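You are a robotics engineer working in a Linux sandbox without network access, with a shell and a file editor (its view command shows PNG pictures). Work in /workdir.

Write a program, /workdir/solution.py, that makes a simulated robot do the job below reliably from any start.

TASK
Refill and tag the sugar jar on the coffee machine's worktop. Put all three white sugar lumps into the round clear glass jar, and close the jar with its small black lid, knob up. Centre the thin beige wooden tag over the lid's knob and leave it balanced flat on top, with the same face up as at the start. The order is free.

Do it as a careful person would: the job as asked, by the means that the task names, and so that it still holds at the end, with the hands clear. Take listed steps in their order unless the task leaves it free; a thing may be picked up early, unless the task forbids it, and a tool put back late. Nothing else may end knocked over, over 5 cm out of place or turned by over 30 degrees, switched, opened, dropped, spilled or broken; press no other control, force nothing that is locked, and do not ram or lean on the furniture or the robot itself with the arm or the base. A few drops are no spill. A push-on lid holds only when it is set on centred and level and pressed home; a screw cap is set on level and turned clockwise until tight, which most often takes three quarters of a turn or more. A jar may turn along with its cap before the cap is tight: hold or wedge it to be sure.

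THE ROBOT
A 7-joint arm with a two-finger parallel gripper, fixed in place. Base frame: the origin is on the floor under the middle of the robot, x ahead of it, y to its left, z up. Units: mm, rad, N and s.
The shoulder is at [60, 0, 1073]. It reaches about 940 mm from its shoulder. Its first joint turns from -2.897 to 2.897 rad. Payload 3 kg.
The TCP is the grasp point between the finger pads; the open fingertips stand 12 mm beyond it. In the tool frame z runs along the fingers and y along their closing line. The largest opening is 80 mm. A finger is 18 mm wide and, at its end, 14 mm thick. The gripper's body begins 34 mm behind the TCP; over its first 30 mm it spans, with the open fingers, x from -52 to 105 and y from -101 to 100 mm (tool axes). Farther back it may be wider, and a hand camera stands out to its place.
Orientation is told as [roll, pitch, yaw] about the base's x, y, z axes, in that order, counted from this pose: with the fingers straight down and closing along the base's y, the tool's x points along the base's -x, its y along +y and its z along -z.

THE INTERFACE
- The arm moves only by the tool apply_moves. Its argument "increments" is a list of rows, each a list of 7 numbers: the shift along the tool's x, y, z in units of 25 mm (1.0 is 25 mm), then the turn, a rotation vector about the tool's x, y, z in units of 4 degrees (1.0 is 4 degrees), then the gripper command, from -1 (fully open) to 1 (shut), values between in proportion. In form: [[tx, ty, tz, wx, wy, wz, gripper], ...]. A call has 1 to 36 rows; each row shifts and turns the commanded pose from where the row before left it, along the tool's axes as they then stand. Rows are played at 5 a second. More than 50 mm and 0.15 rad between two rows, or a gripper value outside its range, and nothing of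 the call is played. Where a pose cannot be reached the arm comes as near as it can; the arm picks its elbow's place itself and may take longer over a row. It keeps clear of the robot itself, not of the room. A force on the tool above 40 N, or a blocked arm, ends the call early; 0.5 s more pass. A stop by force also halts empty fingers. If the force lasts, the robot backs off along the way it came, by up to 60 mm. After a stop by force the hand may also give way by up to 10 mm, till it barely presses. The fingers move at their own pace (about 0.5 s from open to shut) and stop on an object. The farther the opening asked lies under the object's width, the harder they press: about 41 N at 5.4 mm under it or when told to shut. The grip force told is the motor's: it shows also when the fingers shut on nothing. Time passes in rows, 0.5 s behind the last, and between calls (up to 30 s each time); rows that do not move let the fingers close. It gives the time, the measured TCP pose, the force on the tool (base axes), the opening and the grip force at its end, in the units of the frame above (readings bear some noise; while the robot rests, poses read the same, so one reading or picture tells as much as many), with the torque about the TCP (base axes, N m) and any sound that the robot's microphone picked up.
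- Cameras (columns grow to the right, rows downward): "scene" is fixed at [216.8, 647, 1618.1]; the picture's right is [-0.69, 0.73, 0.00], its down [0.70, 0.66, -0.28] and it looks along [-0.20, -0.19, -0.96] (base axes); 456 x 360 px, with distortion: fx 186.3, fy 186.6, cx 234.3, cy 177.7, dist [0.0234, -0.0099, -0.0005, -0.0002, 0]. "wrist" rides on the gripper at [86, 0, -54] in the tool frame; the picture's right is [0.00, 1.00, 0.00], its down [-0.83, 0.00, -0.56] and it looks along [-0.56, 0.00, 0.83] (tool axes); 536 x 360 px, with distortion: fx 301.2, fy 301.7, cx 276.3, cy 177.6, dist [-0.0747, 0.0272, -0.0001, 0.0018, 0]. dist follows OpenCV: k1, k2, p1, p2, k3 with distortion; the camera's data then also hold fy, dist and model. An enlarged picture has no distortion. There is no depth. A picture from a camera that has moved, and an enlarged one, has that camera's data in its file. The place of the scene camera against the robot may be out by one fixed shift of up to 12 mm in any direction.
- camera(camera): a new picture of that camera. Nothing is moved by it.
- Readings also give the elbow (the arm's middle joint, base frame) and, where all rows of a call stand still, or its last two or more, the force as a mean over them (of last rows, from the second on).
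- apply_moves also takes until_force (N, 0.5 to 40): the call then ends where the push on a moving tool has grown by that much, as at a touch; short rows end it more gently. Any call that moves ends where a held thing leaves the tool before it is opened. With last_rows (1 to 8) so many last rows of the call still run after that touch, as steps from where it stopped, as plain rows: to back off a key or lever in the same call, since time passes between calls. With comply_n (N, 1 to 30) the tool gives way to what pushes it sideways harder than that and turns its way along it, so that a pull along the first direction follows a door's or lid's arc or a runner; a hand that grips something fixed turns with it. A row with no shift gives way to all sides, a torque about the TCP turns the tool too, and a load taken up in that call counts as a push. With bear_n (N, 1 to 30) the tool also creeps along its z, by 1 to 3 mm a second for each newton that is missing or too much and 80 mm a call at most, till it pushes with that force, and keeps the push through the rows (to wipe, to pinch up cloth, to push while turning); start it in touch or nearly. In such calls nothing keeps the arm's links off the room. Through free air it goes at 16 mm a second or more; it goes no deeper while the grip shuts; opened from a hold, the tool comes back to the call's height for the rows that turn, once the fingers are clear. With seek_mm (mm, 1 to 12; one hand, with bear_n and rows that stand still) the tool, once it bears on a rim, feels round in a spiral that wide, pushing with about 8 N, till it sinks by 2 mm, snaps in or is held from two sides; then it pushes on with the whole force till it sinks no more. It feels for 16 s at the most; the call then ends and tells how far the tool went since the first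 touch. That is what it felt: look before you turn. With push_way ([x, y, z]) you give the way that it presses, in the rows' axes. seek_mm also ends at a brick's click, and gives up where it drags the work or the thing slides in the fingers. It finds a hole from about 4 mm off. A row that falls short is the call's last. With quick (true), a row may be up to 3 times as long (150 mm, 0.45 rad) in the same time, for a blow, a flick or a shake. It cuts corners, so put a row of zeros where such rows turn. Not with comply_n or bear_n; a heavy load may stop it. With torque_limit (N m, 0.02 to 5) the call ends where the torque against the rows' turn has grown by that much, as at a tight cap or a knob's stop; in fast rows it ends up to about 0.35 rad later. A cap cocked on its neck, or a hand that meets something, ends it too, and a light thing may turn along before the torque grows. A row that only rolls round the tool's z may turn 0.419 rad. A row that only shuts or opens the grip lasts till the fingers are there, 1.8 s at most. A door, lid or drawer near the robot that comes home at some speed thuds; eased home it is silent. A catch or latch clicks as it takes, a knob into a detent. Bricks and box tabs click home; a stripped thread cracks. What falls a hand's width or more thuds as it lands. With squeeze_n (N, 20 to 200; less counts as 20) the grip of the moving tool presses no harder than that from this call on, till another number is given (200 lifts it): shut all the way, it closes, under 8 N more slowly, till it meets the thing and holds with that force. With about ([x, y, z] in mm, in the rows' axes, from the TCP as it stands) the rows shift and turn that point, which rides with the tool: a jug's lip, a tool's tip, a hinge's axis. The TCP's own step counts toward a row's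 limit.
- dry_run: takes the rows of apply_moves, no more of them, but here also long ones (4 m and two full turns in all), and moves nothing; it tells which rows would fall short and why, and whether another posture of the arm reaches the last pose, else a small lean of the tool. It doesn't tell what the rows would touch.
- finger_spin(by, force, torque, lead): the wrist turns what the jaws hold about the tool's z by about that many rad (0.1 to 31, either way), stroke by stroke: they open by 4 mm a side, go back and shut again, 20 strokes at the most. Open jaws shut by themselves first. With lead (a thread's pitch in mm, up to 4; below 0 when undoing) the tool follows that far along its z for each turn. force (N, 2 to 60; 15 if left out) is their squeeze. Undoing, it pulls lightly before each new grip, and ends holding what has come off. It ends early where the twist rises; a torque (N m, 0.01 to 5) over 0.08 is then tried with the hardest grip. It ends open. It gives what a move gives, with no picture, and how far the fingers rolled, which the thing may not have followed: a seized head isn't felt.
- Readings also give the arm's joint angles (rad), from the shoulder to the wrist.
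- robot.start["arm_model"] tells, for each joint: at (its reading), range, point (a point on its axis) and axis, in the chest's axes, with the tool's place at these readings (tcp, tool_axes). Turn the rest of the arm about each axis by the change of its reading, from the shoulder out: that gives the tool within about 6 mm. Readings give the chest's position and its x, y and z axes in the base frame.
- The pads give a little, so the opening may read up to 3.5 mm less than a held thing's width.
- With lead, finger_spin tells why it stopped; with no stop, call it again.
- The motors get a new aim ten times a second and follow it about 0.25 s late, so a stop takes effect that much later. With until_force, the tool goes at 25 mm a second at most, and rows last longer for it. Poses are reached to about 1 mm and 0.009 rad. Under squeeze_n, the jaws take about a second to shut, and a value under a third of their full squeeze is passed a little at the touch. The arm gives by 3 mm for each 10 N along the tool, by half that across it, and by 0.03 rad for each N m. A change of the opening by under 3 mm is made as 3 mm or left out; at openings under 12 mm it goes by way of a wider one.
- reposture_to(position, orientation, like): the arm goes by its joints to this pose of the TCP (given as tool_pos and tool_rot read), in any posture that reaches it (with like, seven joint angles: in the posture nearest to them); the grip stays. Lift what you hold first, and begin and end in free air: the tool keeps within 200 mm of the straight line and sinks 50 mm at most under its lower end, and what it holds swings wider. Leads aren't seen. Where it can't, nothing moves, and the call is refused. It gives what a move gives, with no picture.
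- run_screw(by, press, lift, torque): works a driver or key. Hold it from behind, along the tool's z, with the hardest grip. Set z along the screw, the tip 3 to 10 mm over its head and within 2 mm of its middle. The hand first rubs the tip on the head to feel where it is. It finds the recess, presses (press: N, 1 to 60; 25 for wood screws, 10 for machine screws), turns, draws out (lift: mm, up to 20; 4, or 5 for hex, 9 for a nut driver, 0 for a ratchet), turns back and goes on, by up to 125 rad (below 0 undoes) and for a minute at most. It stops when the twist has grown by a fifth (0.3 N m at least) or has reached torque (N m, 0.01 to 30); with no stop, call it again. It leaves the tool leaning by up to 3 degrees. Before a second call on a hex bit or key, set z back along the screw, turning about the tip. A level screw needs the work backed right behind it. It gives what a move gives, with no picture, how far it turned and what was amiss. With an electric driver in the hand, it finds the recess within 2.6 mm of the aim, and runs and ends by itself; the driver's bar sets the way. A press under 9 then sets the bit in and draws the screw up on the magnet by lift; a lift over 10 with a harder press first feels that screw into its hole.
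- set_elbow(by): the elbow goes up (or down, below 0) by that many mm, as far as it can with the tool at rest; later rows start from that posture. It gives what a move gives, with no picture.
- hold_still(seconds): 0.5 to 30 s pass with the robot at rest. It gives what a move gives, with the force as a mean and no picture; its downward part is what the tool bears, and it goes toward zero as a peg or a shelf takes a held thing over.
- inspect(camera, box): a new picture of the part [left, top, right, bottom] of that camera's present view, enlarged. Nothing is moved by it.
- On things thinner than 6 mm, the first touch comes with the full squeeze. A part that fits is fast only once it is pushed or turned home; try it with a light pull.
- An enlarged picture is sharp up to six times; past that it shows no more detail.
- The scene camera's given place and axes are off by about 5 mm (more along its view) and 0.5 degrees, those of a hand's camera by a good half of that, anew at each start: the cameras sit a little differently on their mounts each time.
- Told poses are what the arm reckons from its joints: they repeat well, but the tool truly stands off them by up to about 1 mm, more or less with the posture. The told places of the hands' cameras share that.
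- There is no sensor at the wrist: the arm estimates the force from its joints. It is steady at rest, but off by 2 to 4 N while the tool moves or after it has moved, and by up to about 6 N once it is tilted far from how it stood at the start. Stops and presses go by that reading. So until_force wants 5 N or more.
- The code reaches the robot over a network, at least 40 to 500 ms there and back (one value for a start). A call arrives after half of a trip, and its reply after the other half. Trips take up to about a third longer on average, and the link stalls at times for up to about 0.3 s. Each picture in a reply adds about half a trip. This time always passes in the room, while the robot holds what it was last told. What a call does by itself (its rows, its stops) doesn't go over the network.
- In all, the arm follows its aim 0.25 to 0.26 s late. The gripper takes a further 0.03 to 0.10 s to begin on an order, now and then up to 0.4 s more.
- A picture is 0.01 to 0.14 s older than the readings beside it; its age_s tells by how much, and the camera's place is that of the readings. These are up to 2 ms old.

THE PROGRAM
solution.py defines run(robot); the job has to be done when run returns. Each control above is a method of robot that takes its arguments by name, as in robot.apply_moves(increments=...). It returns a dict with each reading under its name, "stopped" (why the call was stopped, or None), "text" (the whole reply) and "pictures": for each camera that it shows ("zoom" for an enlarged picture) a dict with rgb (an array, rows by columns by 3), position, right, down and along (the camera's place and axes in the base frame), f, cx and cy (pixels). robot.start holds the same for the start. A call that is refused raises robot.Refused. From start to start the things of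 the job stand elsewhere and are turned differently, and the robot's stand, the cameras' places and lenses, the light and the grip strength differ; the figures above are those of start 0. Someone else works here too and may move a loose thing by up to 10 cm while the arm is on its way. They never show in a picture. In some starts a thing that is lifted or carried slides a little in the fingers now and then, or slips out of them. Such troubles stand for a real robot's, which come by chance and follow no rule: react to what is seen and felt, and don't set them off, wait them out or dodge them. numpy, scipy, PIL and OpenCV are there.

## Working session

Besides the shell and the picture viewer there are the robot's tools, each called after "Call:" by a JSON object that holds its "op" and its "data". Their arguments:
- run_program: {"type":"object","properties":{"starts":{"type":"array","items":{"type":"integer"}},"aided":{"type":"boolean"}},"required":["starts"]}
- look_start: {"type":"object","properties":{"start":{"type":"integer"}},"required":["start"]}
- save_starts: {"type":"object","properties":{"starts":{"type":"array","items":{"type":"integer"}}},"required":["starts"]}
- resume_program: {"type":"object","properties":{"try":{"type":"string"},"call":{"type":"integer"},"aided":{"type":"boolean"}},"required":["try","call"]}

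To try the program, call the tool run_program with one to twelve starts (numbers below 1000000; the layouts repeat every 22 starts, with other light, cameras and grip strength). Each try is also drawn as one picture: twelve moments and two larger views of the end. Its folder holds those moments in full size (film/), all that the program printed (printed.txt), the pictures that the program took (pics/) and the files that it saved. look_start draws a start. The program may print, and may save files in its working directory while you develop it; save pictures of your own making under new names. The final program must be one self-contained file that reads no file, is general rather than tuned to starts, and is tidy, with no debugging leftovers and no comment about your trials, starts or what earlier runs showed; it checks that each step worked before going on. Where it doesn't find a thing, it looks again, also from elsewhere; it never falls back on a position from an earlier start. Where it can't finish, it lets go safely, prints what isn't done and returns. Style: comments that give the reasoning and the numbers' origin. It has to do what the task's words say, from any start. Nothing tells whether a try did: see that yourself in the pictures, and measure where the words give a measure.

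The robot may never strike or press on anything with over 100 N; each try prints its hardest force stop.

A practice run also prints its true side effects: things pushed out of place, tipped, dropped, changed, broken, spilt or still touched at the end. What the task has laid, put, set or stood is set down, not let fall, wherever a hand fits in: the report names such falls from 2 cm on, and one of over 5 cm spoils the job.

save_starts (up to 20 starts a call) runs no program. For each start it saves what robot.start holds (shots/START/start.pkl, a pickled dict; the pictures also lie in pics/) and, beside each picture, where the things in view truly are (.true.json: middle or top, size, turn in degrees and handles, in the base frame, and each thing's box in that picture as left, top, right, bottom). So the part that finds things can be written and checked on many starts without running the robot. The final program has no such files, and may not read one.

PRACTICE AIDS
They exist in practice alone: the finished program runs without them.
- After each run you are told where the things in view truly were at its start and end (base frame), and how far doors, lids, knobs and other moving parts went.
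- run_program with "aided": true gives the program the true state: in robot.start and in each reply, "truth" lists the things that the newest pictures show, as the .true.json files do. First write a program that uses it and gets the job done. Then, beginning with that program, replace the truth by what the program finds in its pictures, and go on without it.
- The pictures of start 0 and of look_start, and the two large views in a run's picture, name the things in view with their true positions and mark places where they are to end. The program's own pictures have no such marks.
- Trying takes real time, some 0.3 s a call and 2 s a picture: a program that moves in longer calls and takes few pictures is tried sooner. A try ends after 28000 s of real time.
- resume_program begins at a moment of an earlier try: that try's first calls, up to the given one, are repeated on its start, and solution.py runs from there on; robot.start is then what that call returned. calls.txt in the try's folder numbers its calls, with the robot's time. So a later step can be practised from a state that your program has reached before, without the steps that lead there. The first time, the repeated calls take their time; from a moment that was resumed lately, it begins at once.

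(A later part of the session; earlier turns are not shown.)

```bash
cd /workdir && cat src/c_plan.py src/d_arm.py
```

```text
# ---------------------------------------------------------------------------- the arm's model

# The hand's outline in the tool frame, measured in pictures of it.
HAND = np.vstack([
    box_skin((-21, 21), (-101, 100), (-34, -56), 14),       # body, thinner toward the fingers
    box_skin((-28, 28), (-101, 100), (-70, -112), 22),
    box_skin((-52, -30), (-16, 16), (-43, -82), 14),        # block on the side
    box_skin((72, 106), (-15, 15), (-46, -84), 19),         # camera ...
    np.linspace([35, 0, -96], [70, 0, -78], 3),             # ... and its stalk
    box_skin((-37, 37), (-91, -45), (-116, -156), 25),      # guiding grip on the wrist
    box_skin((-6, 6), (50, 106), (-90, -131), 28)])         # cable
# One finger, with y counted from its pad: 15 mm thick at the pad, 26 mm from 23 mm farther back.
FINGER = np.vstack([box_skin((-9, 9), (0, 15), (TIP, -6), 6),
                    box_skin((-10, 10), (14, 21), (-14, -15), 7),
                    box_skin((-10, 10), (14, 26), (-23, -34), 12)])


def fingers(opening):
    one = FINGER + [0, opening / 2, 0]
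    return np.vstack([one, one * [1, -1, 1]])


class Chain:
    """The arm's joints. The arm follows a line with the least joint motion, and so does this."""

    def __init__(self, start):
        model, chest = start["arm_model"], np.array(start["chest position"])
        self.home = np.array(model["at"])
        self.limits = np.array(model["range"])
        self.points = np.array(model["point"]) + chest
        self.lines = np.array(model["axis"])
        self.tcp = np.array(model["tcp"]) + chest
        self.tool_axes = np.array(model["tool_axes"]).T

    def frames(self, joints):
        """The TCP, the tool's axes, and each joint's place and axis."""
        rotation, shift, points, lines = np.eye(3), np.zeros(3), [], []
        for point, line, angle in zip(self.points, self.lines, joints - self.home):
            points.append(rotation @ point + shift)
            lines.append(rotation @ line)
            step = turn(lines[-1] * angle)
            rotation, shift = step @ rotation, step @ (shift - points[-1]) + points[-1]
        return (rotation @ self.tcp + shift, rotation @ self.tool_axes,
                np.array(points), np.array(lines))

    def spare(self, joints):
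        """The least angle left to a limit. Under 0.5 rad the elbow is all but stretched."""
        return min(*(joints - self.limits[:, 0]), *(self.limits[:, 1] - joints), joints[3] - 0.5)

    def follow(self, joints, poses):
        """The joint angles at each pose in turn, or None if they come within 0.1 rad of a limit."""
        track, least = [], min(self.spare(joints) - 0.01, 0.1)
        for pose in poses:
            axes = axes_of(pose)
            for _ in range(6):
                tcp, now, points, lines = self.frames(joints)
                miss = np.r_[(pose[:3] - tcp) / 1000, turn_vector(axes @ now.T)]
                if np.linalg.norm(miss) < 0.002:
                    break
                slope = np.vstack([np.cross(lines, tcp - points).T / 1000, lines.T])
                joints = joints + slope.T @ np.linalg.solve(slope @ slope.T + 1e-4 * np.eye(6), miss)
            else:
                return None
            if self.spare(joints) < least:
                return None
            track.append(joints)
        return track

    def balls(self, joints, pose):
        """Spheres that cover wrist and forearm (fitted to pictures): middles and radii."""
        tcp, axes, points, lines = self.frames(joints)
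        wrist, forearm, across, back = points[5], lines[4], lines[5], -axes[:, 2]
        balls = [(tcp + back * d, 47) for d in (150, 178, 207, 245)]
        balls += [((tcp + back * 207 + wrist) / 2, 52), (points[3], 80)]
        balls += [(wrist - forearm * d + across * s, r) for d, s, r in (
            (0, -12, 54), (0, 35, 54), (0, 80, 57), (60, 85, 48), (120, 75, 45), (170, 40, 56),
            (220, 0, 64), (280, 0, 64))]
        return (np.array([b for b, _ in balls]) + pose[:3] - tcp, np.array([r for _, r in balls]))


class Planner:
    """Plays moves through on the model and tells how near they come to anything."""

    TIGHT = 6.0     # the least gap at a grasp: the error of the room's place and of the model
    ROOMY = 20.0    # kept free on the way, where start and goal allow it

    def __init__(self, chain, room, things, opening, load=None):
        self.chain, self.room, self.things = chain, room, things
        self.fingers = fingers(opening)
        self.outline = np.vstack([HAND, self.fingers] + ([] if load is None else [load]))
        self.boxes = [Room.TRAY] + Room.BREWER + Room.AROUND

    def hand_gap(self, pose):
        points = self.outline @ axes_of(pose).T + pose[:3]
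        gaps = self.room.distance(points, self.boxes)
        # The camera measures close by where the fingers go and where loose things stand,
        # so 4 mm less will do for those.
        gaps[len(HAND):] += 4
        for thing in self.things:
            if np.linalg.norm(thing.foot - pose[:3]) < 300:
                gaps = np.minimum(gaps, thing.distance(points) + 4)
        return min(gaps.min(), points[:len(HAND), 2].min() - self.room.top)

    def arm_gap(self, joints, pose):
        middles, radii = self.chain.balls(joints, pose)
        gaps = [self.room.distance(middles, self.boxes), middles[:, 2] - self.room.top]
        gaps += [thing.distance(middles) for thing in self.things]
        # The links' places are known less well than the hand's.
        return (np.min(gaps, axis=0) - radii).min() - 2

    def clear(self, joints, poses, wanted=TIGHT):
        """The last joint angles, if the arm follows the poses with the wanted gaps; else None."""
        wanted = np.broadcast_to(wanted, len(poses))
        if any(self.hand_gap(p) < w for p, w in zip(poses[::-1], wanted[::-1])):
            return None
        track = self.chain.follow(joints, poses)
        if track is None or any(self.arm_gap(q, p) < w for q, p, w in zip(track, poses, wanted)):
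            return None
        return track[-1]

    def arrivals(self, joints, start, goal):
        """The goal, with its yaw counted on from the start's each way that the wrist can turn,
        and about the joint angles with which the arm would get there."""
        # The last joint takes up the change of yaw, less the arm's swing about the shoulder.
        x0, y0, _ = start[:3] - self.chain.points[0]
        x1, y1, _ = goal[:3] - self.chain.points[0]
        swing = wrap(np.arctan2(y1, x1) - np.arctan2(y0, x0))
        low, high = self.chain.limits[6]
        short = wrap(goal[3] - start[3])
        for spin in (short, short - np.copysign(2 * np.pi, short)):
            if low - 0.5 < joints[6] + swing - spin < high + 0.5:
                end = np.r_[goal[:3], start[3] + spin, goal[4:]]
                via = np.r_[self.room.at(0, -180, 200), start[3] + spin / 2, 0, 0]
                track = (self.chain.follow(joints, steps(start, end, 60, 0.4))
                         or self.chain.follow(joints, path([start, via, end], 60, 0.4)))
                if track:
                    yield end, track[-1]

    def ways_out(self, pose):
        """Ways from the pose: back along the fingers, then upright to the air before the brewer."""
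        ways = [[]]
        height = self.room.local(pose[:3])[2]
        for rise in {max(h - height, 0) for h in (150, 200)}:
            lifted = [backed(pose, rise / -axes_of(pose)[2, 2])] if rise > 0 else []
            ways += [lifted] if lifted else []
            last = ([pose] + lifted)[-1]
            u, v, h = self.room.local(last[:3])
            ways += [lifted + [np.r_[self.room.at(u, front, h), pose[3], 0, 0]]
                     for front in (-70, -130, -180) if v > front + 10]
        return ways

    def route(self, joints, start, goal):
        """The shortest clear route, as (corners, joint angles at the goal), or None."""
        gap_start = min(self.hand_gap(start), self.arm_gap(joints, start))
        for end, arrival in self.arrivals(joints, start, goal):
            gap_end = min(self.hand_gap(end), self.arm_gap(arrival, end))
            if gap_end < self.TIGHT - 2:
                continue
            routes = [np.array([start, *out, *back[::-1], end])
                      for out in self.ways_out(start) for back in self.ways_out(end)]
            routes.sort(key=lambda r: (np.linalg.norm(np.diff(r[:, :3], axis=0), axis=1) + 40).sum())
            for corners in routes:
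                poses = path(corners, 20, 0.15)
                gone, left = poses[:, :3] - start[:3], poses[:, :3] - end[:3]
                # Away from either end the fingertips stay above the jar, wherever it may be now.
                lowest = np.minimum(start[2] + np.hypot(gone[:, 0], gone[:, 1]) * 0.9,
                                    end[2] + np.hypot(left[:, 0], left[:, 1]) * 0.9)
                if (poses[:, 2] + 3 < lowest.clip(max=self.room.top + JAR_H + TIP + 20)).any():
                    continue
                # Near either end the gap need only grow from what it is there.
                wanted = np.minimum(gap_start - 2 + np.linalg.norm(gone, axis=1) / 15,
                                    gap_end - 2 + np.linalg.norm(left, axis=1) / 15)
                last = self.clear(joints, poses, wanted.clip(max=self.ROOMY))
                if last is not None:
                    return corners[1:], last
        return None


# ------------------------------------------------------------------------------ moving the arm

class Arm:
    """The robot's controls, in terms of poses and openings."""

    def __init__(self, robot):
        self.robot = robot
        self.reading = robot.start
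        self.asked = self.opening

    @property
    def pose(self):
        return pose_of(self.reading)

    @property
    def joints(self):
        return np.array(self.reading["joint angles"])

    @property
    def opening(self):
        return self.reading["gripper_width"]

    def play(self, poses, **limits):
        """One row for each pose. Returns whether a force ended the move."""
        rows = []
        for old, new in zip([self.pose, *poses], poses):
            axes = axes_of(old)
            rows.append(np.r_[(new - old)[:3] @ axes / 25,
                              np.degrees(turn_vector(axes.T @ axes_of(new))) / 4,
                              np.clip(1 - self.asked / 40, -1, 1)].tolist())
        for first in range(0, len(rows), 36):
            self.reading = self.robot.apply_moves(increments=rows[first:first + 36], **limits)
            stopped = self.reading["stopped"]
            if stopped and "as much as was asked" in stopped:
                return True
            if stopped:
                raise Trouble(f"the arm {stopped}")
        return False

    def near(self, pose):
        """The pose with its yaw counted the short way from the present one."""
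        yaw = self.pose[3]
        return np.r_[pose[:3], yaw + wrap(pose[3] - yaw), pose[4:]]

    def sweep(self, corners, mm=30):
        """Through free air. The arm lags by over a row, so it waits two rows at each corner."""
        poses = []
        for old, new in zip([self.pose, *corners], corners):
            poses += [*steps(old, new, mm, 0.11), new, new]
        self.play(poses)
        if np.linalg.norm((self.pose - corners[-1])[:3]) > 12:
            raise Trouble("the arm fell short of its goal")

    def go(self, pose):
        """A careful straight move that ends at rest, within a fraction of a millimetre."""
        for _ in range(2):
            if self.feel(pose, 12, 5):
                raise Trouble("the hand met something on its way")
            self.rest()
            miss = np.abs(self.near(pose) - self.pose)
            if miss[:3].max() < 0.4 and miss[3:].max() < 0.004:
                break

    def feel(self, pose, force=7, mm=3):
        """A slow straight move that ends at a touch. The force reading is up to 4 N off."""
        return self.play(list(steps(self.pose, self.near(pose), mm, 0.02)), until_force=force)

    def grip(self, opening, **limits):
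        self.asked = opening
        self.play([self.pose] * (7 if opening == 0 else 4), **limits)

    def reposture(self, like):
        """The same pose, with the joints as near as can be to these angles."""
        try:
            self.reading = self.robot.reposture_to(
                position=self.reading["tool_pos"], orientation=self.reading["tool_rot"],
                like=[float(angle) for angle in like])
        except self.robot.Refused:
            print("The arm keeps its posture.")

    def rest(self):
        self.reading = self.robot.hold_still(seconds=0.5)
```

```bash
cd /workdir && cat src/e_see.py
```

```text
# -------------------------------------------------------------------------------------- seeing

class View:
    """A picture of the hand camera. mount holds the TCP's place in the camera's own axes, and
    the turn by which those are off from the told ones; without it the told camera counts."""

    def __init__(self, picture, pose, opening, mount=None):
        self.picture, self.pose, self.opening = picture, pose, opening
        self.rgb = picture["rgb"].astype(np.float32)
        self.grey = self.rgb.mean(2)
        self.focus = np.array([picture["f"], picture.get("fy", picture["f"])])
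        self.centre = np.array([picture["cx"], picture["cy"]])
        self.dist = np.array(picture.get("dist", np.zeros(5)), float)
        self.remount(mount)
        # Where the picture shows more than the fingers; 5 px are left for the mount's error.
        self.free = np.zeros(self.grey.shape, np.uint8)
        self.free[3:-3, 3:-3] = 1
        for finger in np.split(fingers(opening), 2):
            for part in (finger[finger[:, 2] > -10], finger[finger[:, 2] < -5]):
                self.cover(part @ axes_of(pose).T + pose[:3])

    def remount(self, mount):
        told = np.column_stack([self.picture[axis] for axis in ("right", "down", "along")])
        left, _, right = np.linalg.svd(told)
        self.place, self.axes = np.array(self.picture["position"]), left @ right
        if mount is not None:
            self.axes = self.axes @ turn(mount[3:])
            self.place = self.pose[:3] - self.axes @ mount[:3]

    def cover(self, points):
        hull = cv2.convexHull(self.project(points).round().astype(np.int32))
        cv2.fillConvexPoly(self.free, hull, 0)
        cv2.polylines(self.free, [hull], True, 0, 9)

    def past(self, thing):
        """The same view, less what the thing hides."""
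        view = copy.copy(self)
        view.free = self.free.copy()
        view.cover(thing.placed(thing.corners()))
        return view

    def project(self, points):
        local = (points - self.place) @ self.axes
        x, y = np.moveaxis(local[..., :2] / np.maximum(local[..., 2:], 1e-2), -1, 0)
        k1, k2, p1, p2, k3 = self.dist
        r2 = np.minimum(x * x + y * y, 3)
        gain = 1 + r2 * (k1 + r2 * (k2 + r2 * k3))
        bent = [x * gain + 2 * p1 * x * y + p2 * (r2 + 2 * x * x),
                y * gain + 2 * p2 * x * y + p1 * (r2 + 2 * y * y)]
        return (np.stack(bent, -1) * self.focus + self.centre).clip(-1e4, 1e4)

    def rays(self, pixels):
        """Directions in the camera's own axes."""
        flat = cv2.undistortPoints(((pixels - self.centre) / self.focus)[:, None], np.eye(3),
                                   self.dist)[:, 0]
        return np.column_stack([flat, np.ones(len(flat))])

    def sample(self, image, pixels):
        return cv2.remap(image, np.float32(pixels), None, cv2.INTER_LINEAR)

    def flatten(self, grid):
        """The picture on a grid of places, and where the grid is in view."""
        pixels = self.project(grid)
        return self.sample(self.rgb, pixels), self.sample(self.free, pixels) > 0

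    def sees(self, points, room, things):
        """Which of the points lie in the picture, with nothing known before them."""
        seen = self.sample(self.free, self.project(points)[None])[0] > 0
        way = self.place - points
        length = np.linalg.norm(way, axis=1)[:, None, None]
        line = points[:, None] + way[:, None] * np.linspace(0, 1, 30)[1:, None] ** 2
        line += way[:, None] / length * 3
        gaps = [room.distance(line, [Room.TRAY] + Room.BREWER) + 3]
        gaps += [thing.distance(line) for thing in things]
        return seen & (np.min(gaps, axis=(0, 2)) > 0)


def level_grid(frame, u, v, h, mm=1.0):
    """Places on a level plane, for these ranges in a room's axes."""
    across, along = np.meshgrid(np.arange(*u, mm), np.arange(*v, mm))
    return np.stack([across, along, np.full_like(across, h)], -1) @ frame.axes.T + frame.origin


def pattern_axes(half, mm, yaw):
    """The coordinates of a square pattern's pixels, turned by yaw."""
    x, y = np.meshgrid(*[np.arange(-(half // mm), half // mm + 1) * mm] * 2)
    return x * np.cos(yaw) + y * np.sin(yaw), y * np.cos(yaw) - x * np.sin(yaw)


def ripple(view, grid, fine, coarse):
    """The flattened picture's detail between two sizes (in pixels), whatever the light."""
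    rgb, seen = view.flatten(grid)
    bright = np.log(rgb.mean(2) + 20)
    detail = cv2.GaussianBlur(bright, (0, 0), fine) - cv2.GaussianBlur(bright, (0, 0), coarse)
    seen = cv2.erode(np.uint8(seen), np.ones((7, 7), np.uint8)) > 0
    return detail * seen, seen


def peak(scores):
    """The highest score, and its (row, column) to a fraction of a pixel."""
    place = np.array(np.unravel_index(scores.argmax(), scores.shape))
    exact = place.astype(float)
    for axis, step in enumerate(np.eye(2, dtype=int)):
        if 0 < place[axis] < scores.shape[axis] - 1:
            before, top, after = (scores[tuple(place + k * step)] for k in (-1, 0, 1))
            exact[axis] += (before - after) / min(2 * (before - 2 * top + after), -1e-9)
    return scores.max(), exact


def find_grille(views, frame, half, yaws, mm):
    """The room, from the drip grille's ten bright bars, and how well they match (0 to 1).
    The search covers a square about the frame's origin, and these turns from its axes."""
    # The bars are 100 mm long and 11 mm apart; their middle lies 64.5 mm from the tray's front.
    grid = level_grid(frame, (-half, half), (64.5 - half, 64.5 + half), 20.5, mm)
    image = sum(ripple(view, grid, 0.7, 5 / mm)[0].clip(-0.25, 0.25) for view in views)
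    # A faint chequer keeps the parts out of view from matching.
    image += np.float32(np.indices(image.shape).sum(0) % 2 - 0.5) * 0.03
    best = (0, None, 0)
    for yaw in yaws:
        u, v = pattern_axes(70, mm, yaw)
        bars = -np.cos(v * 2 * np.pi / 11) * (np.abs(u) < 50) * (np.abs(v) < 55)
        score, place = peak(cv2.matchTemplate(image, np.float32(bars - bars.mean()),
                                              cv2.TM_CCORR_NORMED))
        if score > best[0]:
            best = (score, place + 70 // mm, yaw)
    score, (row, column), yaw = best
    middle = frame.at(column * mm - half, row * mm + 64.5 - half, 0)
    room = Room(middle, frame.yaw + yaw)
    if room.axes[:, 1] @ middle < 0:    # the wall is on the side away from the robot
        room = Room(middle, room.yaw + np.pi)
    return Room(room.at(0, -64.5, 0), wrap(room.yaw)), score


def solve(misfit, values, spread, scale):
    """Least squares from these values on. Each value is taken to lie within about its spread of
    zero, and misfits well over scale count for little."""
    for _ in range(4):
        miss = misfit(values)
        slope = np.column_stack([misfit(values + step) - miss
                                 for step in np.diag(spread) / 100]) * 100
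        weighted = slope.T / (1 + (miss / scale) ** 2)
        values = values - spread * np.linalg.solve(weighted @ slope + np.eye(len(values)),
                                                   weighted @ miss + values / spread)
    return values


def speckle_pairs(views, room, reach):
    """For each two views, the rays on which both see the same patches of the worktop."""
    grid = level_grid(room, (-285, 340), (-185, 150), 0)
    flat = [ripple(view, grid, 1.2, 8) for view in views]
    half, edge = 20, 20 + reach
    pairs = []
    for i, j in itertools.combinations(range(len(views)), 2):
        matches = []
        for row, column in itertools.product(*(range(edge, n - edge, 25) for n in grid.shape[:2])):
            small = np.s_[row - half:row + half + 1, column - half:column + half + 1]
            large = np.s_[row - edge:row + edge + 1, column - edge:column + edge + 1]
            # Strong contrast comes from things that stand above the worktop.
            if (flat[i][1][small].all() and flat[j][1][large].all()
                    and np.abs(flat[i][0][small]).max() < 0.7):
                score, place = peak(cv2.matchTemplate(flat[j][0][large], flat[i][0][small],
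                                                      cv2.TM_CCOEFF_NORMED))
                if score > 0.8 and np.abs(place - reach).max() < reach - 0.5:
                    here = grid[row, column]
                    matches.append((here, here + room.axes[:, :2] @ (place[::-1] - reach)))
        if matches:
            pairs.append([(view, view.rays(view.project(places))) for view, places
                          in zip((views[i], views[j]), np.swapaxes(matches, 0, 1))])
    return pairs


def calibrate(views, room):
    """The camera's mount and the worktop's height. The fingers in the pictures tell where the
    camera sits; its turn and the height are those at which the views agree on the speckle."""
    seen = []
    for view in views:
        pads = fit(Thing("pads", view.pose[:3], axes_of(view.pose)), [view], room, [],
                   np.array([5, 5, 5, 0.003, 0.0002, 0.0002]), axes_of(view.pose))
        if pads.score > 0.8:
            seen.append((pads.foot - view.place) @ view.axes)
    if not seen:
        raise Trouble("the fingers aren't to be seen")
    tcp = np.median(seen, axis=0)

    def on_top(view, rays, top):
        rays = rays @ view.axes.T
        return (view.place + rays * (top - view.place[2]) / rays[:, 2:])[:, :2].ravel()

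    def misfit(values):
        for view in views:
            view.remount(np.r_[tcp, values[:3]])
        top = room.top + values[3]
        # A view's patches share the error of its told pose, so each counts as if 6 mm unsure.
        return np.concatenate([on_top(*a, top) - on_top(*b, top) for a, b in pairs]) / 6

    values = np.zeros(4)
    for reach in (12, 4):
        pairs = speckle_pairs(views, Room(room.at(0, 0, values[3]), room.yaw), reach)
        if sum(len(pair[0][1]) for pair in pairs) < 60:
            raise Trouble("the views of the worktop don't agree")
        values = solve(misfit, values, np.array([0.004, 0.004, 0.004, 20]), reach / 20)
        misfit(values)
    return np.r_[tcp, values[:3]], room.top + values[3]


def outline(thing, view):
    """Points on the thing's outline in this view and the outline's way there, in its own axes."""
    if thing.kind == "jar":
        points = circle(RIM_R, RIM_H, 72)
        return points, np.cross(UP, points) / RIM_R
    if thing.kind == "pads":
        # Where each dark pad meets its pale finger: along the finger, and across the pad's heel.
        ends = np.array([[[7.7, 9.7, 9], [8.8, 9.7, -4.5]], [[7.5, 8.1, -6.1], [-7.5, 8.1, -6.1]]])
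        ends = ends + [0, view.opening / 2, 0]
        ends = np.vstack([ends, ends * [1, -1, 1]])
        return (np.vstack([np.linspace(a, b, 14) for a, b in ends]),
                np.repeat(ends[:, 1] - ends[:, 0], 14, axis=0) / 15)
    corners = thing.corners()
    pixels = view.project(thing.placed(corners))
    order = cv2.convexHull(np.float32(pixels), returnPoints=False)[:, 0]
    points, ways = [], []
    for a, b in zip(order, np.roll(order, -1)):
        count = int(np.clip(np.linalg.norm(pixels[b] - pixels[a]) / 3, 1, 20))
        way = corners[b] - corners[a]
        points += [corners[a] + way * share for share in np.linspace(0.05, 0.95, count + 2)[1:-1]]
        ways += [way / max(np.linalg.norm(way), 1e-9)] * count
    return np.array(points), np.array(ways)


def find_edges(thing, view, reach, room, others):
    """Looks across the thing's outline, up to reach mm either way, for its edge.
    Returns, for each point in view: the point, the edge's pixel, the normal and the contrast."""
    points, ways = outline(thing, view)
    places = thing.placed(points)
    seen = view.sees(places, room, others) | (thing.kind == "pads")
    if seen.sum() < 5:
        return None
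    pixels = view.project(places)
    normals = (view.project(thing.placed(points + ways * 0.1)) - pixels)[:, ::-1] * [1, -1]
    normals /= np.linalg.norm(normals, axis=1)[:, None] + 1e-9
    normals *= np.sign(((pixels - pixels.mean(0)) * normals).sum(1))[:, None]
    points, pixels, normals = points[seen], pixels[seen], normals[seen]
    scale = view.focus[0] / np.linalg.norm(places.mean(0) - view.place)     # pixels to the mm
    if thing.kind == "jar":
        # The bead shows as a bright line 3.5 mm wide.
        width = max(1.4 * scale, 1.0)
        x = np.arange(-int(width * 12), int(width * 12) + 1) / 4 / width
        kernel = (1 - x * x) * np.exp(-x * x / 2)
    else:
        x = np.arange(-12, 13) / 4
        kernel = x * np.exp(-x * x / 2) * (1 if thing.kind in ("lid", "pads") else -1)
    kernel = (kernel - kernel.mean()) / np.abs(kernel).sum() * 2
    count = int(max(reach * scale, 1.5) * 4)
    offsets = np.arange(-count - len(x) // 2, count + len(x) // 2 + 1) / 4
    profile = view.sample(view.grey, pixels[:, None] + normals[:, None] * offsets[:, None])
    windows = np.lib.stride_tricks.sliding_window_view(profile, len(x), axis=1)
    response = windows @ kernel
    best = response.argmax(1)
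    rows = np.arange(len(best))
    contrast = response[rows, best] / (windows.mean(2)[rows, best] + 20)
    contrast[(best == 0) | (best == 2 * count)] = 0
    return points, pixels + normals * (best - count)[:, None] / 4, normals, contrast


# How far a thing may be off its guess: shifts along, and turns about, three axes.
STANDING = np.array([6, 6, 0.02, 0.0002, 0.0002, 0.3])      # flat on what bears it
PERCHED = np.array([6, 6, 3, 0.05, 0.05, 0.3])              # on the jar, perhaps askew
# In the tool's axes: a held thing may slide between the pads, and swing about their line.
HELD = np.array([6, 0.3, 3, 0.01, 0.1, 0.01])


def fit(thing, views, room, others, spread=STANDING, axes=np.eye(3), reach=6):
    """The thing moved until its outline lies on the edges in the pictures, with its score."""
    least = {"jar": 0.1, "lid": 0.15}.get(thing.kind, 0.25)     # contrast that counts as an edge

    def changed(change):
        return thing.changed(axes @ change[:3], axes @ change[3:])

    def misses(change):
        now = changed(change)
        return [((view.project(now.placed(points)) - pixels) * normals).sum(1)
                for view, points, pixels, normals, _ in marks]

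    def misfit(change):
        return np.concatenate([miss * (mark[4] > least)
                               for miss, mark in zip(misses(change), marks)])

    change = np.zeros(6)
    for span in (reach, reach / 2, reach / 4, 0.8):
        marks = [(view, find_edges(changed(change), view, span, room, others)) for view in views]
        marks = [(view, *found) for view, found in marks if found]
        if not marks:
            return None
        change = solve(misfit, change, spread, 0.3 + span / 2)
    found = changed(change)
    # A box needs most of its outline in view; of a round thing, an arc tells enough.
    needed = 0.3 if thing.size is None else 0.6
    shares = []
    for miss, (view, points, *_, contrast) in zip(misses(change), marks):
        near = 1.0 + 0.4 * view.focus[0] / np.linalg.norm(found.foot - view.place)
        hits = np.sum((np.abs(miss) < near) & (contrast > least))
        shares.append(hits / max(len(points), needed * len(outline(found, view)[0])))
    # Glare may spoil a view, so the better half of the views tells the score.
    found.score = np.mean(sorted(shares)[len(shares) // 2:])
    return found


def match_held_lid(lid, view):
    """The lid in the fingers is as dark as the worktop behind it, so single edges mislead.
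    Its whole outline is tried at all small slides and swings instead."""
    axes = axes_of(view.pose)

    def toward_camera(points):
        return (lid.placed(points) - lid.foot) @ axes[:, 0]

    disc, ways = outline(lid, view)
    disc = np.vstack([disc + ways * mm for mm in (-2, 0, 2)])
    knob, face = circle(KNOB_R, LID_H - 0.5), circle(26, 12)
    points = np.vstack([disc, knob])
    ways = np.vstack([ways, ways, ways, np.cross(UP, knob) / KNOB_R])
    pixels = view.project(lid.placed(points))
    # The fingers leave the disc's near half in view, and between them the far side of the knob.
    used = (np.r_[toward_camera(disc) > -12, toward_camera(knob) < -6]
            & (view.sample(view.free, pixels[None])[0] > 0))
    normals = (view.project(lid.placed(points + ways * 0.1)) - pixels)[used, ::-1] * [1, -1]
    normals /= np.linalg.norm(normals, axis=1)[:, None]
    x, y, z = ((lid.placed(points[used]) - view.pose[:3]) @ axes).T
    # With bright parts cut off, the jar's rim draws no more than a speckle does.
    face = view.project(lid.placed(face[toward_camera(face) > 5]))
    shade = np.median(view.sample(view.grey, face[None]))
    image = np.minimum(view.grey, 1.5 * shade + 10) / (shade + 20)
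    best = np.zeros(3)      # the slide along the tool's x and z, and the swing
    for blur, step, counts in ((1.5, 1, (12, 8, 9)), (1, 0.3, (7, 7, 7))):
        smooth = cv2.GaussianBlur(image, (0, 0), blur)
        slopes = np.dstack([cv2.Sobel(smooth, -1, 1, 0), cv2.Sobel(smooth, -1, 0, 1)]) * blur / 3.2
        changes = np.array(list(itertools.product(*(range(-n, n + 1) for n in counts))))
        changes = best + changes * [0.8, 0.8, 0.025] * step
        along, down, swing = changes.T[..., None]
        moved = np.stack([np.cos(swing) * x + np.sin(swing) * z + along, y + 0 * swing,
                          np.cos(swing) * z - np.sin(swing) * x + down], -1)
        across = view.sample(slopes, view.project(moved @ axes.T + view.pose[:3])) * normals
        scores = np.sqrt(np.abs(across.sum(-1))).mean(1)
        best = changes[scores.argmax()]
    swing = axes[:, 1] * best[2]
    arm = lid.foot - view.pose[:3]
    found = lid.changed(turn(swing) @ arm - arm + axes @ [best[0], 0, best[1]], swing)
    found.score = scores.max()
    return found


# For each kind: the height above its foot at which it is looked for, and the turns to try.
SEARCH = {"lump": (8, [0]), "tag": (4, np.arange(0, np.pi, 0.175)), "jar": (RIM_H, [0]),
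          "lid": (8, np.arange(8) * np.pi / 4), "coaster": (COASTER_H, [0])}


def contrast_pattern(kind, yaw, mm):
    """Weights for the kind's bright parts, less those for the dark ones next to them."""
    u, v = pattern_axes({"lump": 24, "coaster": 68}.get(kind, 54), mm, yaw)
    radius = np.hypot(u, v)
    if kind == "lump":
        bright, dark = radius < 7, np.abs(radius - 20) < 3
    elif kind == "tag":
        outside = np.maximum(np.abs(u) - TAG[0] / 2, np.abs(v) - TAG[1] / 2)
        bright, dark = np.abs(outside + 5) < 3, np.abs(outside - 5) < 3
    elif kind == "jar":
        bright, dark = np.abs(radius - RIM_R) < 2, np.abs(np.abs(radius - RIM_R) - 5) < 1.5
    elif kind == "lid":
        # On the jar, the glass shows on the side toward the camera alone.
        bright, dark = (np.abs(radius - LID_R - 5) < 3) & (u > 10), radius < LID_R - 3
    else:
        bright, dark = np.abs(radius - COASTER_R + 5) < 3, np.abs(radius - COASTER_R - 6) < 3
    return np.float32(bright / bright.sum() - dark / dark.sum())


def propose(kind, view, room, level, count):
    """Where in this view the kind, standing at this height, looks likeliest to be."""
    mm = 1.5
    height, yaws = SEARCH[kind]
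    grid = level_grid(room, (-350, 400), (-250, 300), level + height, mm)
    rgb, seen = view.flatten(grid)
    bright = np.log(rgb[..., 2 if kind == "lump" else 0] + 20)
    bright[~seen] = np.log(60)      # about the worktop's own brightness
    scores = np.array([cv2.filter2D(bright, -1, contrast_pattern(kind, yaw, mm)) for yaw in yaws])
    best = scores.max(0) * (room.inset(grid) > 0)
    found = []
    for _ in range(count):
        row, column = np.unravel_index(best.argmax(), best.shape)
        if best[row, column] < (0.15 if kind == "jar" else 0.4):
            break
        yaw = room.yaw + yaws[scores[:, row, column].argmax()]
        found.append(Thing(kind, grid[row, column] - UP * height, turn(UP * yaw)))
        cv2.circle(best, (int(column), int(row)), int(14 / mm), 0, -1)
    return found


def fit_lump(lump, views, room, others):
    """The best fit among the lump's turns, standing flat or on its side."""
    fits = []
    for size, yaws in ((LUMP, (0, 0.52, 1.05)), (LUMP[[0, 2, 1]], (0, 0.79, 1.57, 2.36))):
        for yaw in yaws:
            guess = Thing("lump", lump.foot, turn(UP * (lump.yaw + yaw)), size)
            fits.append(fit(guess, views, room, others))
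        best = max(fits, key=lambda found: found.score if found else 0)
        if best is None or not 0.45 < best.score < 0.9:
            break
    return best


SURE = {"lump": 0.7, "tag": 0.6, "jar": 0.55, "lid": 0.35, "coaster": 0.6}


def find(kind, views, room, others, level=0.0):
    """All things of this kind that stand at this height in the views, the surest first."""
    found, tried = [], []
    for view in views:
        for guess in propose(kind, view, room, level, {"lump": 8, "lid": 6}.get(kind, 3)):
            if (any(guess.apart(thing) < 4 for thing in tried)
                    or any(guess.apart(thing) < 12 for thing in found)):
                continue
            tried.append(guess)
            thing = (fit_lump if kind == "lump" else fit)(guess, views, room, others)
            if thing and thing.score > SURE[kind] and all(thing.apart(old) > 10 for old in found):
                found.append(thing)
    return sorted(found, key=lambda thing: -thing.score)
```

```bash
cd /workdir && sed -n 1,420p src/f_job.py
```

```text
# ------------------------------------------------------------------------------------- the job

# Places to look over the worktop from: u, v, h, yaw from facing the wall, pitch. The first three
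# show all of it; the others look behind things, and vary the posture for the calibration.
LOOKOUTS = [(0, -230, 365, 0, 0), (170, -170, 300, 0.7, 0), (-170, -190, 300, -0.7, 0),
            (-170, -60, 230, 0, 0.3), (-30, -180, 200, 0, -0.35), (190, -60, 230, 0, 0.3)]
HOVER = 135.0   # with the TCP this high, the fingertips are above the jar
ZERO = np.zeros(6)
# For each kind: the opening to come with, the squeeze, and the widths that tell of a good hold.
GRIPS = {"lump": (30, 20, (9, 20)), "lid": (36, 35, (13, 20)), "tag": (62, 20, (43, 51))}
# For each kind: the height at which it is let go in or on the jar, and the hover above that.
# The fingers widen behind their pads and would meet the rim with the TCP 19 mm below it, so they
# go 12 mm deep with a lump. From higher hovers the wrist would reach the wall cupboard.
SEATS = {"lump": (JAR_H - 12, 60), "lid": (SEAT_H, 40), "tag": (KNOB_H, 27)}
LEANS = (0, -0.15, 0.15, -0.3, 0.3)     # pitches that gain reach, or room beside the brewer

# A way to work somewhere: how awkward it is, the opening, and its poses from a hover on.
Way = collections.namedtuple("Way", "cost opening poses")


def way_down(cost, opening, pose, room):
    """The way along the fingers, with a halt 30 mm short of the pose."""
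    hover = backed(pose, max(room.top + HOVER - pose[2], 30))
    return Way(cost, opening, [hover, backed(pose, 30), pose])


def entries(poses, room):
    """A way's poses as they are; then, in case the brewer overhangs them, with the hand coming
    down before or beside the halt and sliding in from there, 10 mm lower."""
    yield poses
    if len(poses) == 3:
        hover, halt, last = poses
        for u, v in ((0, -70), (70, 0), (-70, 0)):
            aside, low = room.axes @ [u, v, 0], backed(halt, -10)
            yield [shifted(hover, aside), shifted(low, aside), low, last]


def grasps(thing, room, leans=LEANS):
    """The ways to take the thing."""
    opening = GRIPS[thing.kind][0]
    manners = [(0, opening, 0, 0)]      # cost, opening, roll, and shift along the closing line
    if thing.kind == "lump":
        # Up to 0.4 rad askew, the shutting pads turn a lump square to themselves.
        yaws = [(thing.yaw + k * np.pi / 2 + off, abs(off)) for k in range(4)
                for off in (0, -0.2, 0.2, -0.4, 0.4)]
        leans = np.linspace(-0.7, 0.7, 15)      # beyond that the hand's body meets the worktop
        # With more roll the higher pad would pass over the lump. In a corner the hand may also
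        # come wide open and off centre: one finger then rakes the lump in.
        manners += [(0.4, opening, -0.1, 0), (0.4, opening, 0.1, 0), (1, 80, 0, -28), (1, 80, 0, 28)]
    elif thing.kind == "tag":
        yaws = [(thing.yaw, 0), (thing.yaw + np.pi, 0)]
    else:
        yaws = [(room.facing + k * np.pi / 6, 0) for k in range(12)]
    ways = []
    for (yaw, askew), pitch, (cost, opening, roll, aside) in itertools.product(yaws, leans, manners):
        pose = np.r_[thing.foot, yaw, pitch, roll]
        axes = axes_of(pose)
        if thing.kind == "lid":
            # The pads cover the knob, with the fingertips 20 mm above the lid's underside.
            aim, tips = LID_H - 10, 20
        else:
            aim, tips = thing.size[2] / 2, 3
        # The thing's middle, or the knob's, comes to lie 4 mm from the pads' ends.
        pose = shifted(pose, UP * aim - axes[:, 2] * (TIP - 4) + axes[:, 1] * aside)
        pose[2] = thing.foot[2] + tips - (fingers(opening) @ axes.T)[:, 2].min()
        cost += abs(pitch) + 1.5 * askew + 0.1 * abs(wrap(yaw - room.facing))
        ways.append(way_down(cost, opening, pose, room))
    return ways


def pose_over(place, yaw, held):
    """The pose at which a held thing (given for the ZERO pose) stands level on the place."""
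    x, y, z = FINGERS_DOWN @ held.axes[:, 2]
    pose = np.array([0, 0, 0, yaw, np.arctan2(x, np.hypot(y, z)), np.arctan(y / z)])
    return shifted(pose, place - held.carried(ZERO, pose).foot)


class Job:
    TRIES = 6

    def __init__(self, robot):
        self.robot = robot
        self.arm = Arm(robot)
        self.chain = Chain(robot.start)
        self.mount = None
        self.room = None
        self.things = []        # what stands about, as last seen
        self.held = None        # what is in the fingers, as it would lie with the hand at ZERO
        self.source = None      # the way in which the last thing was taken off the worktop
        self.filled = self.pushes = 0
        self.closed = self.tagged = False

    # ---- what is known

    def all(self, kind):
        return [thing for thing in self.things if thing.kind == kind]

    def the(self, kind):
        if not self.all(kind):
            raise Trouble(f"the {kind} isn't to be seen")
        return self.all(kind)[0]

    def others(self, *things):
        return [other for other in self.things if other not in things]

    def on_jar(self, thing):
        return thing.foot[2] > self.room.top + JAR_H / 2

    def jar_things(self):
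        """The jar, and the lid if that is on it."""
        return [self.the("jar")] + [lid for lid in self.all("lid") if self.on_jar(lid)]

    # ---- looking

    def look(self, box=None):
        self.arm.rest()
        reply = (self.robot.camera(camera="wrist") if box is None
                 else self.robot.inspect(camera="wrist", box=box))
        picture, = reply["pictures"].values()
        return View(picture, self.arm.pose, self.arm.opening, self.mount)

    def first_views(self):
        """The start's picture; then, for as long as asked, pictures all round."""
        arm = self.arm
        yield View(self.robot.start["pictures"]["wrist"], arm.pose, arm.opening, self.mount)
        # Nothing is known of the room yet. So the hand draws back toward the shoulder, stays
        # high, and turns about the wrist, 200 mm above it.
        shoulder = self.chain.points[0]
        x, y, _ = arm.pose[:3] - shoulder
        bearing, reach = np.arctan2(y, x), np.hypot(x, y)
        wrist = arm.pose[:3] + UP * 200 - np.array([x, y, 0]) * np.clip(1 - 400 / reach, 0, 0.15)
        for pitch, turns in ((-0.3, (0, 0.8, 1.6, -0.8, -1.6)), (0.1, (-1.2, -0.4, 0.4, 1.2))):
            for yaw in bearing + np.array(turns):
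                pose = backed(np.r_[wrist, yaw, pitch, 0], -200)
                pose[3] += 2 * np.pi * np.round((arm.pose[3] - yaw) / (2 * np.pi))
                if self.chain.follow(arm.joints, steps(arm.pose, pose, 30, 0.2)):
                    arm.sweep([pose])
                    yield self.look()
                    yield self.look([134, 70, 402, 250])    # far off, the bars blur unless enlarged

    def find_room(self):
        for view in self.first_views():
            frame = Room(np.r_[view.pose[:2], USUAL_TOP], 0)
            self.room, score = find_grille([view], frame, 760, np.arange(0, np.pi, 0.06), 2)
            # Other things match by up to 0.35.
            if score > 0.45:
                break
        else:
            raise Trouble("the coffee machine isn't to be seen")
        views = self.look_round(LOOKOUTS[:3])
        self.room, score = find_grille(views, self.room, 110, np.arange(-0.07, 0.07, 0.01), 1)
        self.take_stock(views)
        views += self.look_round(LOOKOUTS[3:])
        self.mount, self.room.origin[2] = calibrate(views, self.room)
        self.room, _ = find_grille(views, self.room, 90, np.arange(-0.03, 0.03, 0.003), 0.5)
        self.take_stock(views)

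    def look_round(self, lookouts):
        """The views from those of the lookouts that the arm can reach."""
        views = []
        for u, v, h, yaw, pitch in lookouts:
            pose = np.r_[self.room.at(u, v, h), self.room.facing + yaw, pitch, 0]
            route = self.planner(self.things).route(self.arm.joints, self.arm.pose, pose)
            if route:
                self.arm.sweep(route[0])
                views.append(self.look())
        return views

    def find_jar(self, views):
        """The open jar; or the jar and the lid on it; or nothing."""
        found = find("jar", views, self.room, [])[:1]
        if not found and self.source is not None:
            for lid in find("lid", views, self.room, [], SEAT_H)[:1]:
                found = [Thing("jar", lid.foot - UP * SEAT_H), lid]
        return found

    def take_stock(self, views):
        if not views:
            raise Trouble("there is no way to look over the worktop")
        room = self.room
        things = self.find_jar(views)
        lidded = len(things) == 2
        self.closed = self.closed and len(things) != 1
        things += find("coaster", views, room, things)[:1]
        if not lidded:
            things += find("lid", views, room, things, COASTER_H)[:1]
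        things += (find("tag", views, room, things) or find("tag", views, room, [], KNOB_H))[:1]
        self.things = things + [lump for lump in find("lump", views, room, things)
                                if all(thing.distance(lump.foot + UP * 6) > 3 for thing in things)]

    def survey(self):
        """Looks everything over anew; if something is missing, from more places."""
        views = self.look_round(LOOKOUTS[:3])
        self.take_stock(views)
        if (not all(self.all(kind) for kind in ("jar", "lid", "tag"))
                or not self.closed and len(self.all("lump")) + self.filled < 3):
            self.take_stock(views + self.look_round(LOOKOUTS[3:]))

    def confirm(self, thing, view):
        """Measures the thing again where it was last seen."""
        beside = [other for other in self.things if other.apart(thing) > 20]
        found = fit(thing, [view], self.room, beside)
        if found is None or found.score < 0.8 * SURE[thing.kind]:
            if view.sees(thing.placed(outline(thing, view)[0]), self.room, beside).mean() < 0.4:
                return thing
            raise Trouble(f"the {thing.kind} is no longer where it was")
        self.things = self.others(thing) + [found]
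        return found

    def mind_jar(self, view):
        """The jar is the one loose thing that is tall enough to be in the hand's way."""
        found = self.find_jar([view])
        if found and found[0].apart(self.the("jar")) > 8:
            raise Trouble("the jar is no longer where it was")

    def past_load(self, view):
        return view.past(self.held.carried(ZERO, view.pose)) if self.held else view

    def measure_jar(self, view):
        """Measures the jar by its rim, or by its lid. Returns whether it stood where expected."""
        old = self.jar_things()
        found = fit(old[-1], [self.past_load(view)], self.room, [])
        if found is None or found.score < SURE[found.kind]:
            return False
        self.things = self.others(*old) + [found]
        if found.kind == "lid":
            self.things.append(Thing("jar", found.foot - UP * SEAT_H))
        return True

    def seek_jar(self):
        """Looks for the jar from higher up, with the load kept over the worktop."""
        old = self.jar_things()
        u, v, _ = self.room.local(old[0].foot)
        for lookout in ((u, min(v + 30, -40), 260, 0, 0.1), (u, -150, 260, 0, 0),
                        (u / 2, -120, 300, -u / 400, 0)):
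            found = self.find_jar([self.past_load(view) for view in self.look_round([lookout])])
            if len(found) == len(old):
                self.things = self.others(*old) + found
                return
        raise Trouble("the jar isn't to be seen")

    def measure_held(self, view):
        """Where the load lies in the fingers now: it may have slid, or swung about the pads."""
        guess = self.held.carried(ZERO, view.pose)
        if guess.kind == "lid":
            found = match_held_lid(guess, view)
        else:
            found = fit(guess, [view], self.room, [], HELD, axes_of(view.pose), 8)
        if found is None or found.score < 0.45:
            raise Trouble(f"the {guess.kind} isn't to be seen in the fingers")
        # The lid's match is good to 2 mm and 4 degrees: within that, the grasp tells it better.
        if (guess.kind != "lid" or np.linalg.norm(found.foot - guess.foot) > 2.5
                or found.axes[:, 2] @ guess.axes[:, 2] < np.cos(0.1)):
            self.held = found.carried(view.pose, ZERO)

    # ---- planning

    def planner(self, things, opening=None):
        load = None
        if self.held and self.held.kind != "lump":
            x, y, _ = self.held.corners().max(0)
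            load = self.held.placed(box_skin((-x, x), (-y, y), (0, 4), 12)) @ FINGERS_DOWN
        return Planner(self.chain, self.room, things, opening or self.arm.opening, load)

    def plan(self, ways, things, aims):
        """Finds the best way that the arm can reach and follow, touching none of the things but
        the aims. Returns the route to its hover and the way, or None."""
        joints, here = self.arm.joints, self.arm.pose
        beside = [thing for thing in things if thing not in aims]
        planners = {opening: self.planner(beside, opening) for opening in {w.opening for w in ways}}
        queue = sorted((way.cost, number, False) for number, way in enumerate(ways))
        while queue:
            cost, number, weighed = heapq.heappop(queue)
            way = ways[number]
            close, last = planners[way.opening], way.poses[-1]
            if not weighed:
                # Each mm of gap that is missing to 16 mm counts like 2 degrees of lean.
                gap = close.hand_gap(last)
                if gap >= close.TIGHT:
                    heapq.heappush(queue, (cost + 0.035 * max(16 - gap, 0), number, True))
            elif any(close.arm_gap(arrival, last) > close.TIGHT - 1
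                     for _, arrival in close.arrivals(joints, here, last)):
                for poses in entries(way.poses, self.room):
                    line = np.vstack([poses[0], path(poses, 15, 1)])
                    if all(close.hand_gap(pose) >= close.TIGHT for pose in line[::-1]):
                        route = self.planner(things, way.opening).route(joints, here, poses[0])
                        if route and close.clear(route[1], line) is not None:
                            return route[0], way._replace(poses=poses)
        return None

    def approach(self, plan):
        """Goes to the plan's hover, and returns its way."""
        if plan is None:
            raise Trouble("the hand finds no room")
        route, way = plan
        if not self.held:
            self.arm.grip(way.opening)
        self.arm.sweep(route)
        return way

    def check_way(self, corners, aims):
        """Poses that were corrected after a closer look may use up half of the least gap."""
        poses = path([self.arm.pose, *map(self.arm.near, corners)], 15, 0.1)
        planner = self.planner(self.others(*aims))
        if planner.clear(self.arm.joints, poses, planner.TIGHT / 2) is None:
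            raise Trouble("the hand's way is no longer clear")

    def plan_seat(self, load, things):
        """The plan for putting this load (given for the ZERO pose) into or onto the jar."""
        room, (height, hover) = self.room, SEATS[load.kind]
        jar, = [thing for thing in things if thing.kind == "jar"]
        place = jar.foot + UP * height
        ways = []
        for yaw in room.facing + np.arange(-8, 8) * np.pi / 8:
            # Edges show best with the dark worktop, not the floor, behind jar and load.
            behind = room.inset(place + turn(UP * yaw)[:, 0] * 150)
            cost = 0.1 * abs(yaw - room.facing) - min(behind, 60) / 600
            # With a lump it is the hand that has to be centred, and it may lean as it likes.
            poses = ([np.r_[place, yaw, lean, 0] for lean in LEANS] if load.kind == "lump"
                     else [pose_over(place, yaw, load)])
            ways += [Way(cost + abs(pose[4]), GRIPS[load.kind][0], [shifted(pose, UP * hover), pose])
                     for pose in poses]
        return self.plan(ways, things, [jar, *filter(self.on_jar, things)])

    def plan_grasp(self, thing, things):
        """Lid and tag have to be taken with a lean with which they can also be set on the jar."""
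        def settable(lean):
            grasp = grasps(thing, self.room, [lean])[0].poses[-1]
            return self.plan_seat(thing.carried(grasp, ZERO), things)

        leans = LEANS if thing.kind == "lump" else list(filter(settable, LEANS))
        return self.plan(grasps(thing, self.room, leans), things, [thing])

    # ---- taking and carrying

    def raise_elbow(self):
        """Move by move the elbow drifts aside, till the shoulder is at its limits. So it is set
        upright again now and then, in the free air before the worktop."""
        arm = self.arm
        if abs(arm.joints[2]) > 0.6 and self.look_round([(0, -260, 300, 0, 0)]):
            x, y, _ = arm.pose[:3] - self.chain.points[0]
            arm.reposture([np.arctan2(y, x), arm.joints[1], 0, arm.joints[3], 0, *arm.joints[5:]])

    def plan_push(self, thing):
        """The shortest push of the jar after which the hand fits in at the thing, and can still
        do the rest of the job."""
        room, jar = self.room, self.the("jar")
        away = np.arctan2(*(jar.foot - thing.foot)[1::-1])
        bearings = away + np.array(sorted(np.arange(-6, 7) * np.pi / 12, key=abs))
        for length, bearing in itertools.product((45, 70, 90), bearings):
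            ahead = turn(UP * bearing)[:, 0]
            moved = jar.changed(ahead * length)
            wall = moved.placed(circle(JAR_R + 8, 2))
            gaps = [room.inset(wall), room.distance(wall, [Room.TRAY] + Room.BREWER + Room.AROUND)]
            if np.min(gaps + [other.distance(wall) for other in self.others(jar)]) < 0:
                continue
            # The fingertips push 25 mm up, where the jar can't tip. 60 mm apart they cradle it,
            # so that it follows even 0.5 rad askew. The hand leans away to keep its body off the
            # glass; it touches with the TCP 54 mm from the jar's middle.
            ways = []
            for askew in (0, -0.25, 0.25, -0.5, 0.5):
                touch = np.r_[jar.foot + turn(UP * (bearing + askew)) @ [-54, 0, 30],
                              bearing + askew + np.pi, 0.65, 0]
                start = shifted(touch, turn(UP * (bearing + askew)) @ [-12, 0, 0])
                ways.append(Way(abs(askew), 60, [backed(start, 130), start, touch,
                                                 shifted(touch, ahead * length)]))
            plan = self.plan(ways, self.things, [jar])
            if plan and all(self.plan_grasp(later, self.others(jar) + [moved])
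                            for later in [thing, *self.all("tag")]):
                return plan, moved
        raise Trouble(f"the hand finds no room at the {thing.kind}")

    def make_room(self, thing):
        """Slides the jar aside, so that the hand fits in at the thing beside it."""
        plan, moved = self.plan_push(thing)
        hover, start, touch, end = self.approach(plan).poses
        self.look()
        self.arm.go(start)
        self.look()
        self.pushes += 1
        self.things = self.others(self.the("jar")) + [moved]
        for pose in (touch, end):
            self.arm.feel(pose, 15)
        self.look()
        self.arm.go(self.arm.pose + start - touch)
        self.withdraw()
        self.survey()

    def take(self, thing, plan):
        """Goes to the thing, measuring it twice on the way, and lifts it."""
        arm = self.arm
        _, squeeze, (narrowest, widest) = GRIPS[thing.kind]
        way = self.approach(plan)
        *entry, halt, grasp = way.poses
        halt = halt - grasp
        for corners in (entry[1:], []):
            view = self.look()
            if not self.on_jar(thing):
                self.mind_jar(view)
            old, thing = thing, self.confirm(thing, view)
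            grasp = grasp + np.r_[thing.foot - old.foot, wrap(thing.yaw - old.yaw), 0, 0]
            self.check_way([*corners, grasp + halt, grasp], [thing])
            for pose in [*corners, grasp + halt]:
                arm.go(pose)
        if thing.kind == "tag":
            # The tag is thinner than heights are sure: the fingertips find the worktop by touch.
            arm.go(shifted(grasp, UP * 6))
            arm.feel(shifted(grasp, -UP * 8))
            if arm.pose[2] > grasp[2]:
                raise Trouble("the fingers didn't come down beside the tag")
            arm.sweep([shifted(arm.pose, UP)])
        elif arm.feel(grasp) and arm.pose[2] > grasp[2] + 2:
            raise Trouble(f"the fingers met something on the way to the {thing.kind}")
        held = thing.carried(arm.pose, ZERO)
        held.foot[1] = 0        # the fingers centre it as they shut
        arm.grip(0, squeeze_n=squeeze)
        if not narrowest < arm.opening < widest:
            arm.grip(way.opening)
            raise Trouble(f"the fingers didn't get the {thing.kind}")
        self.held, self.things = held, self.others(thing)
```

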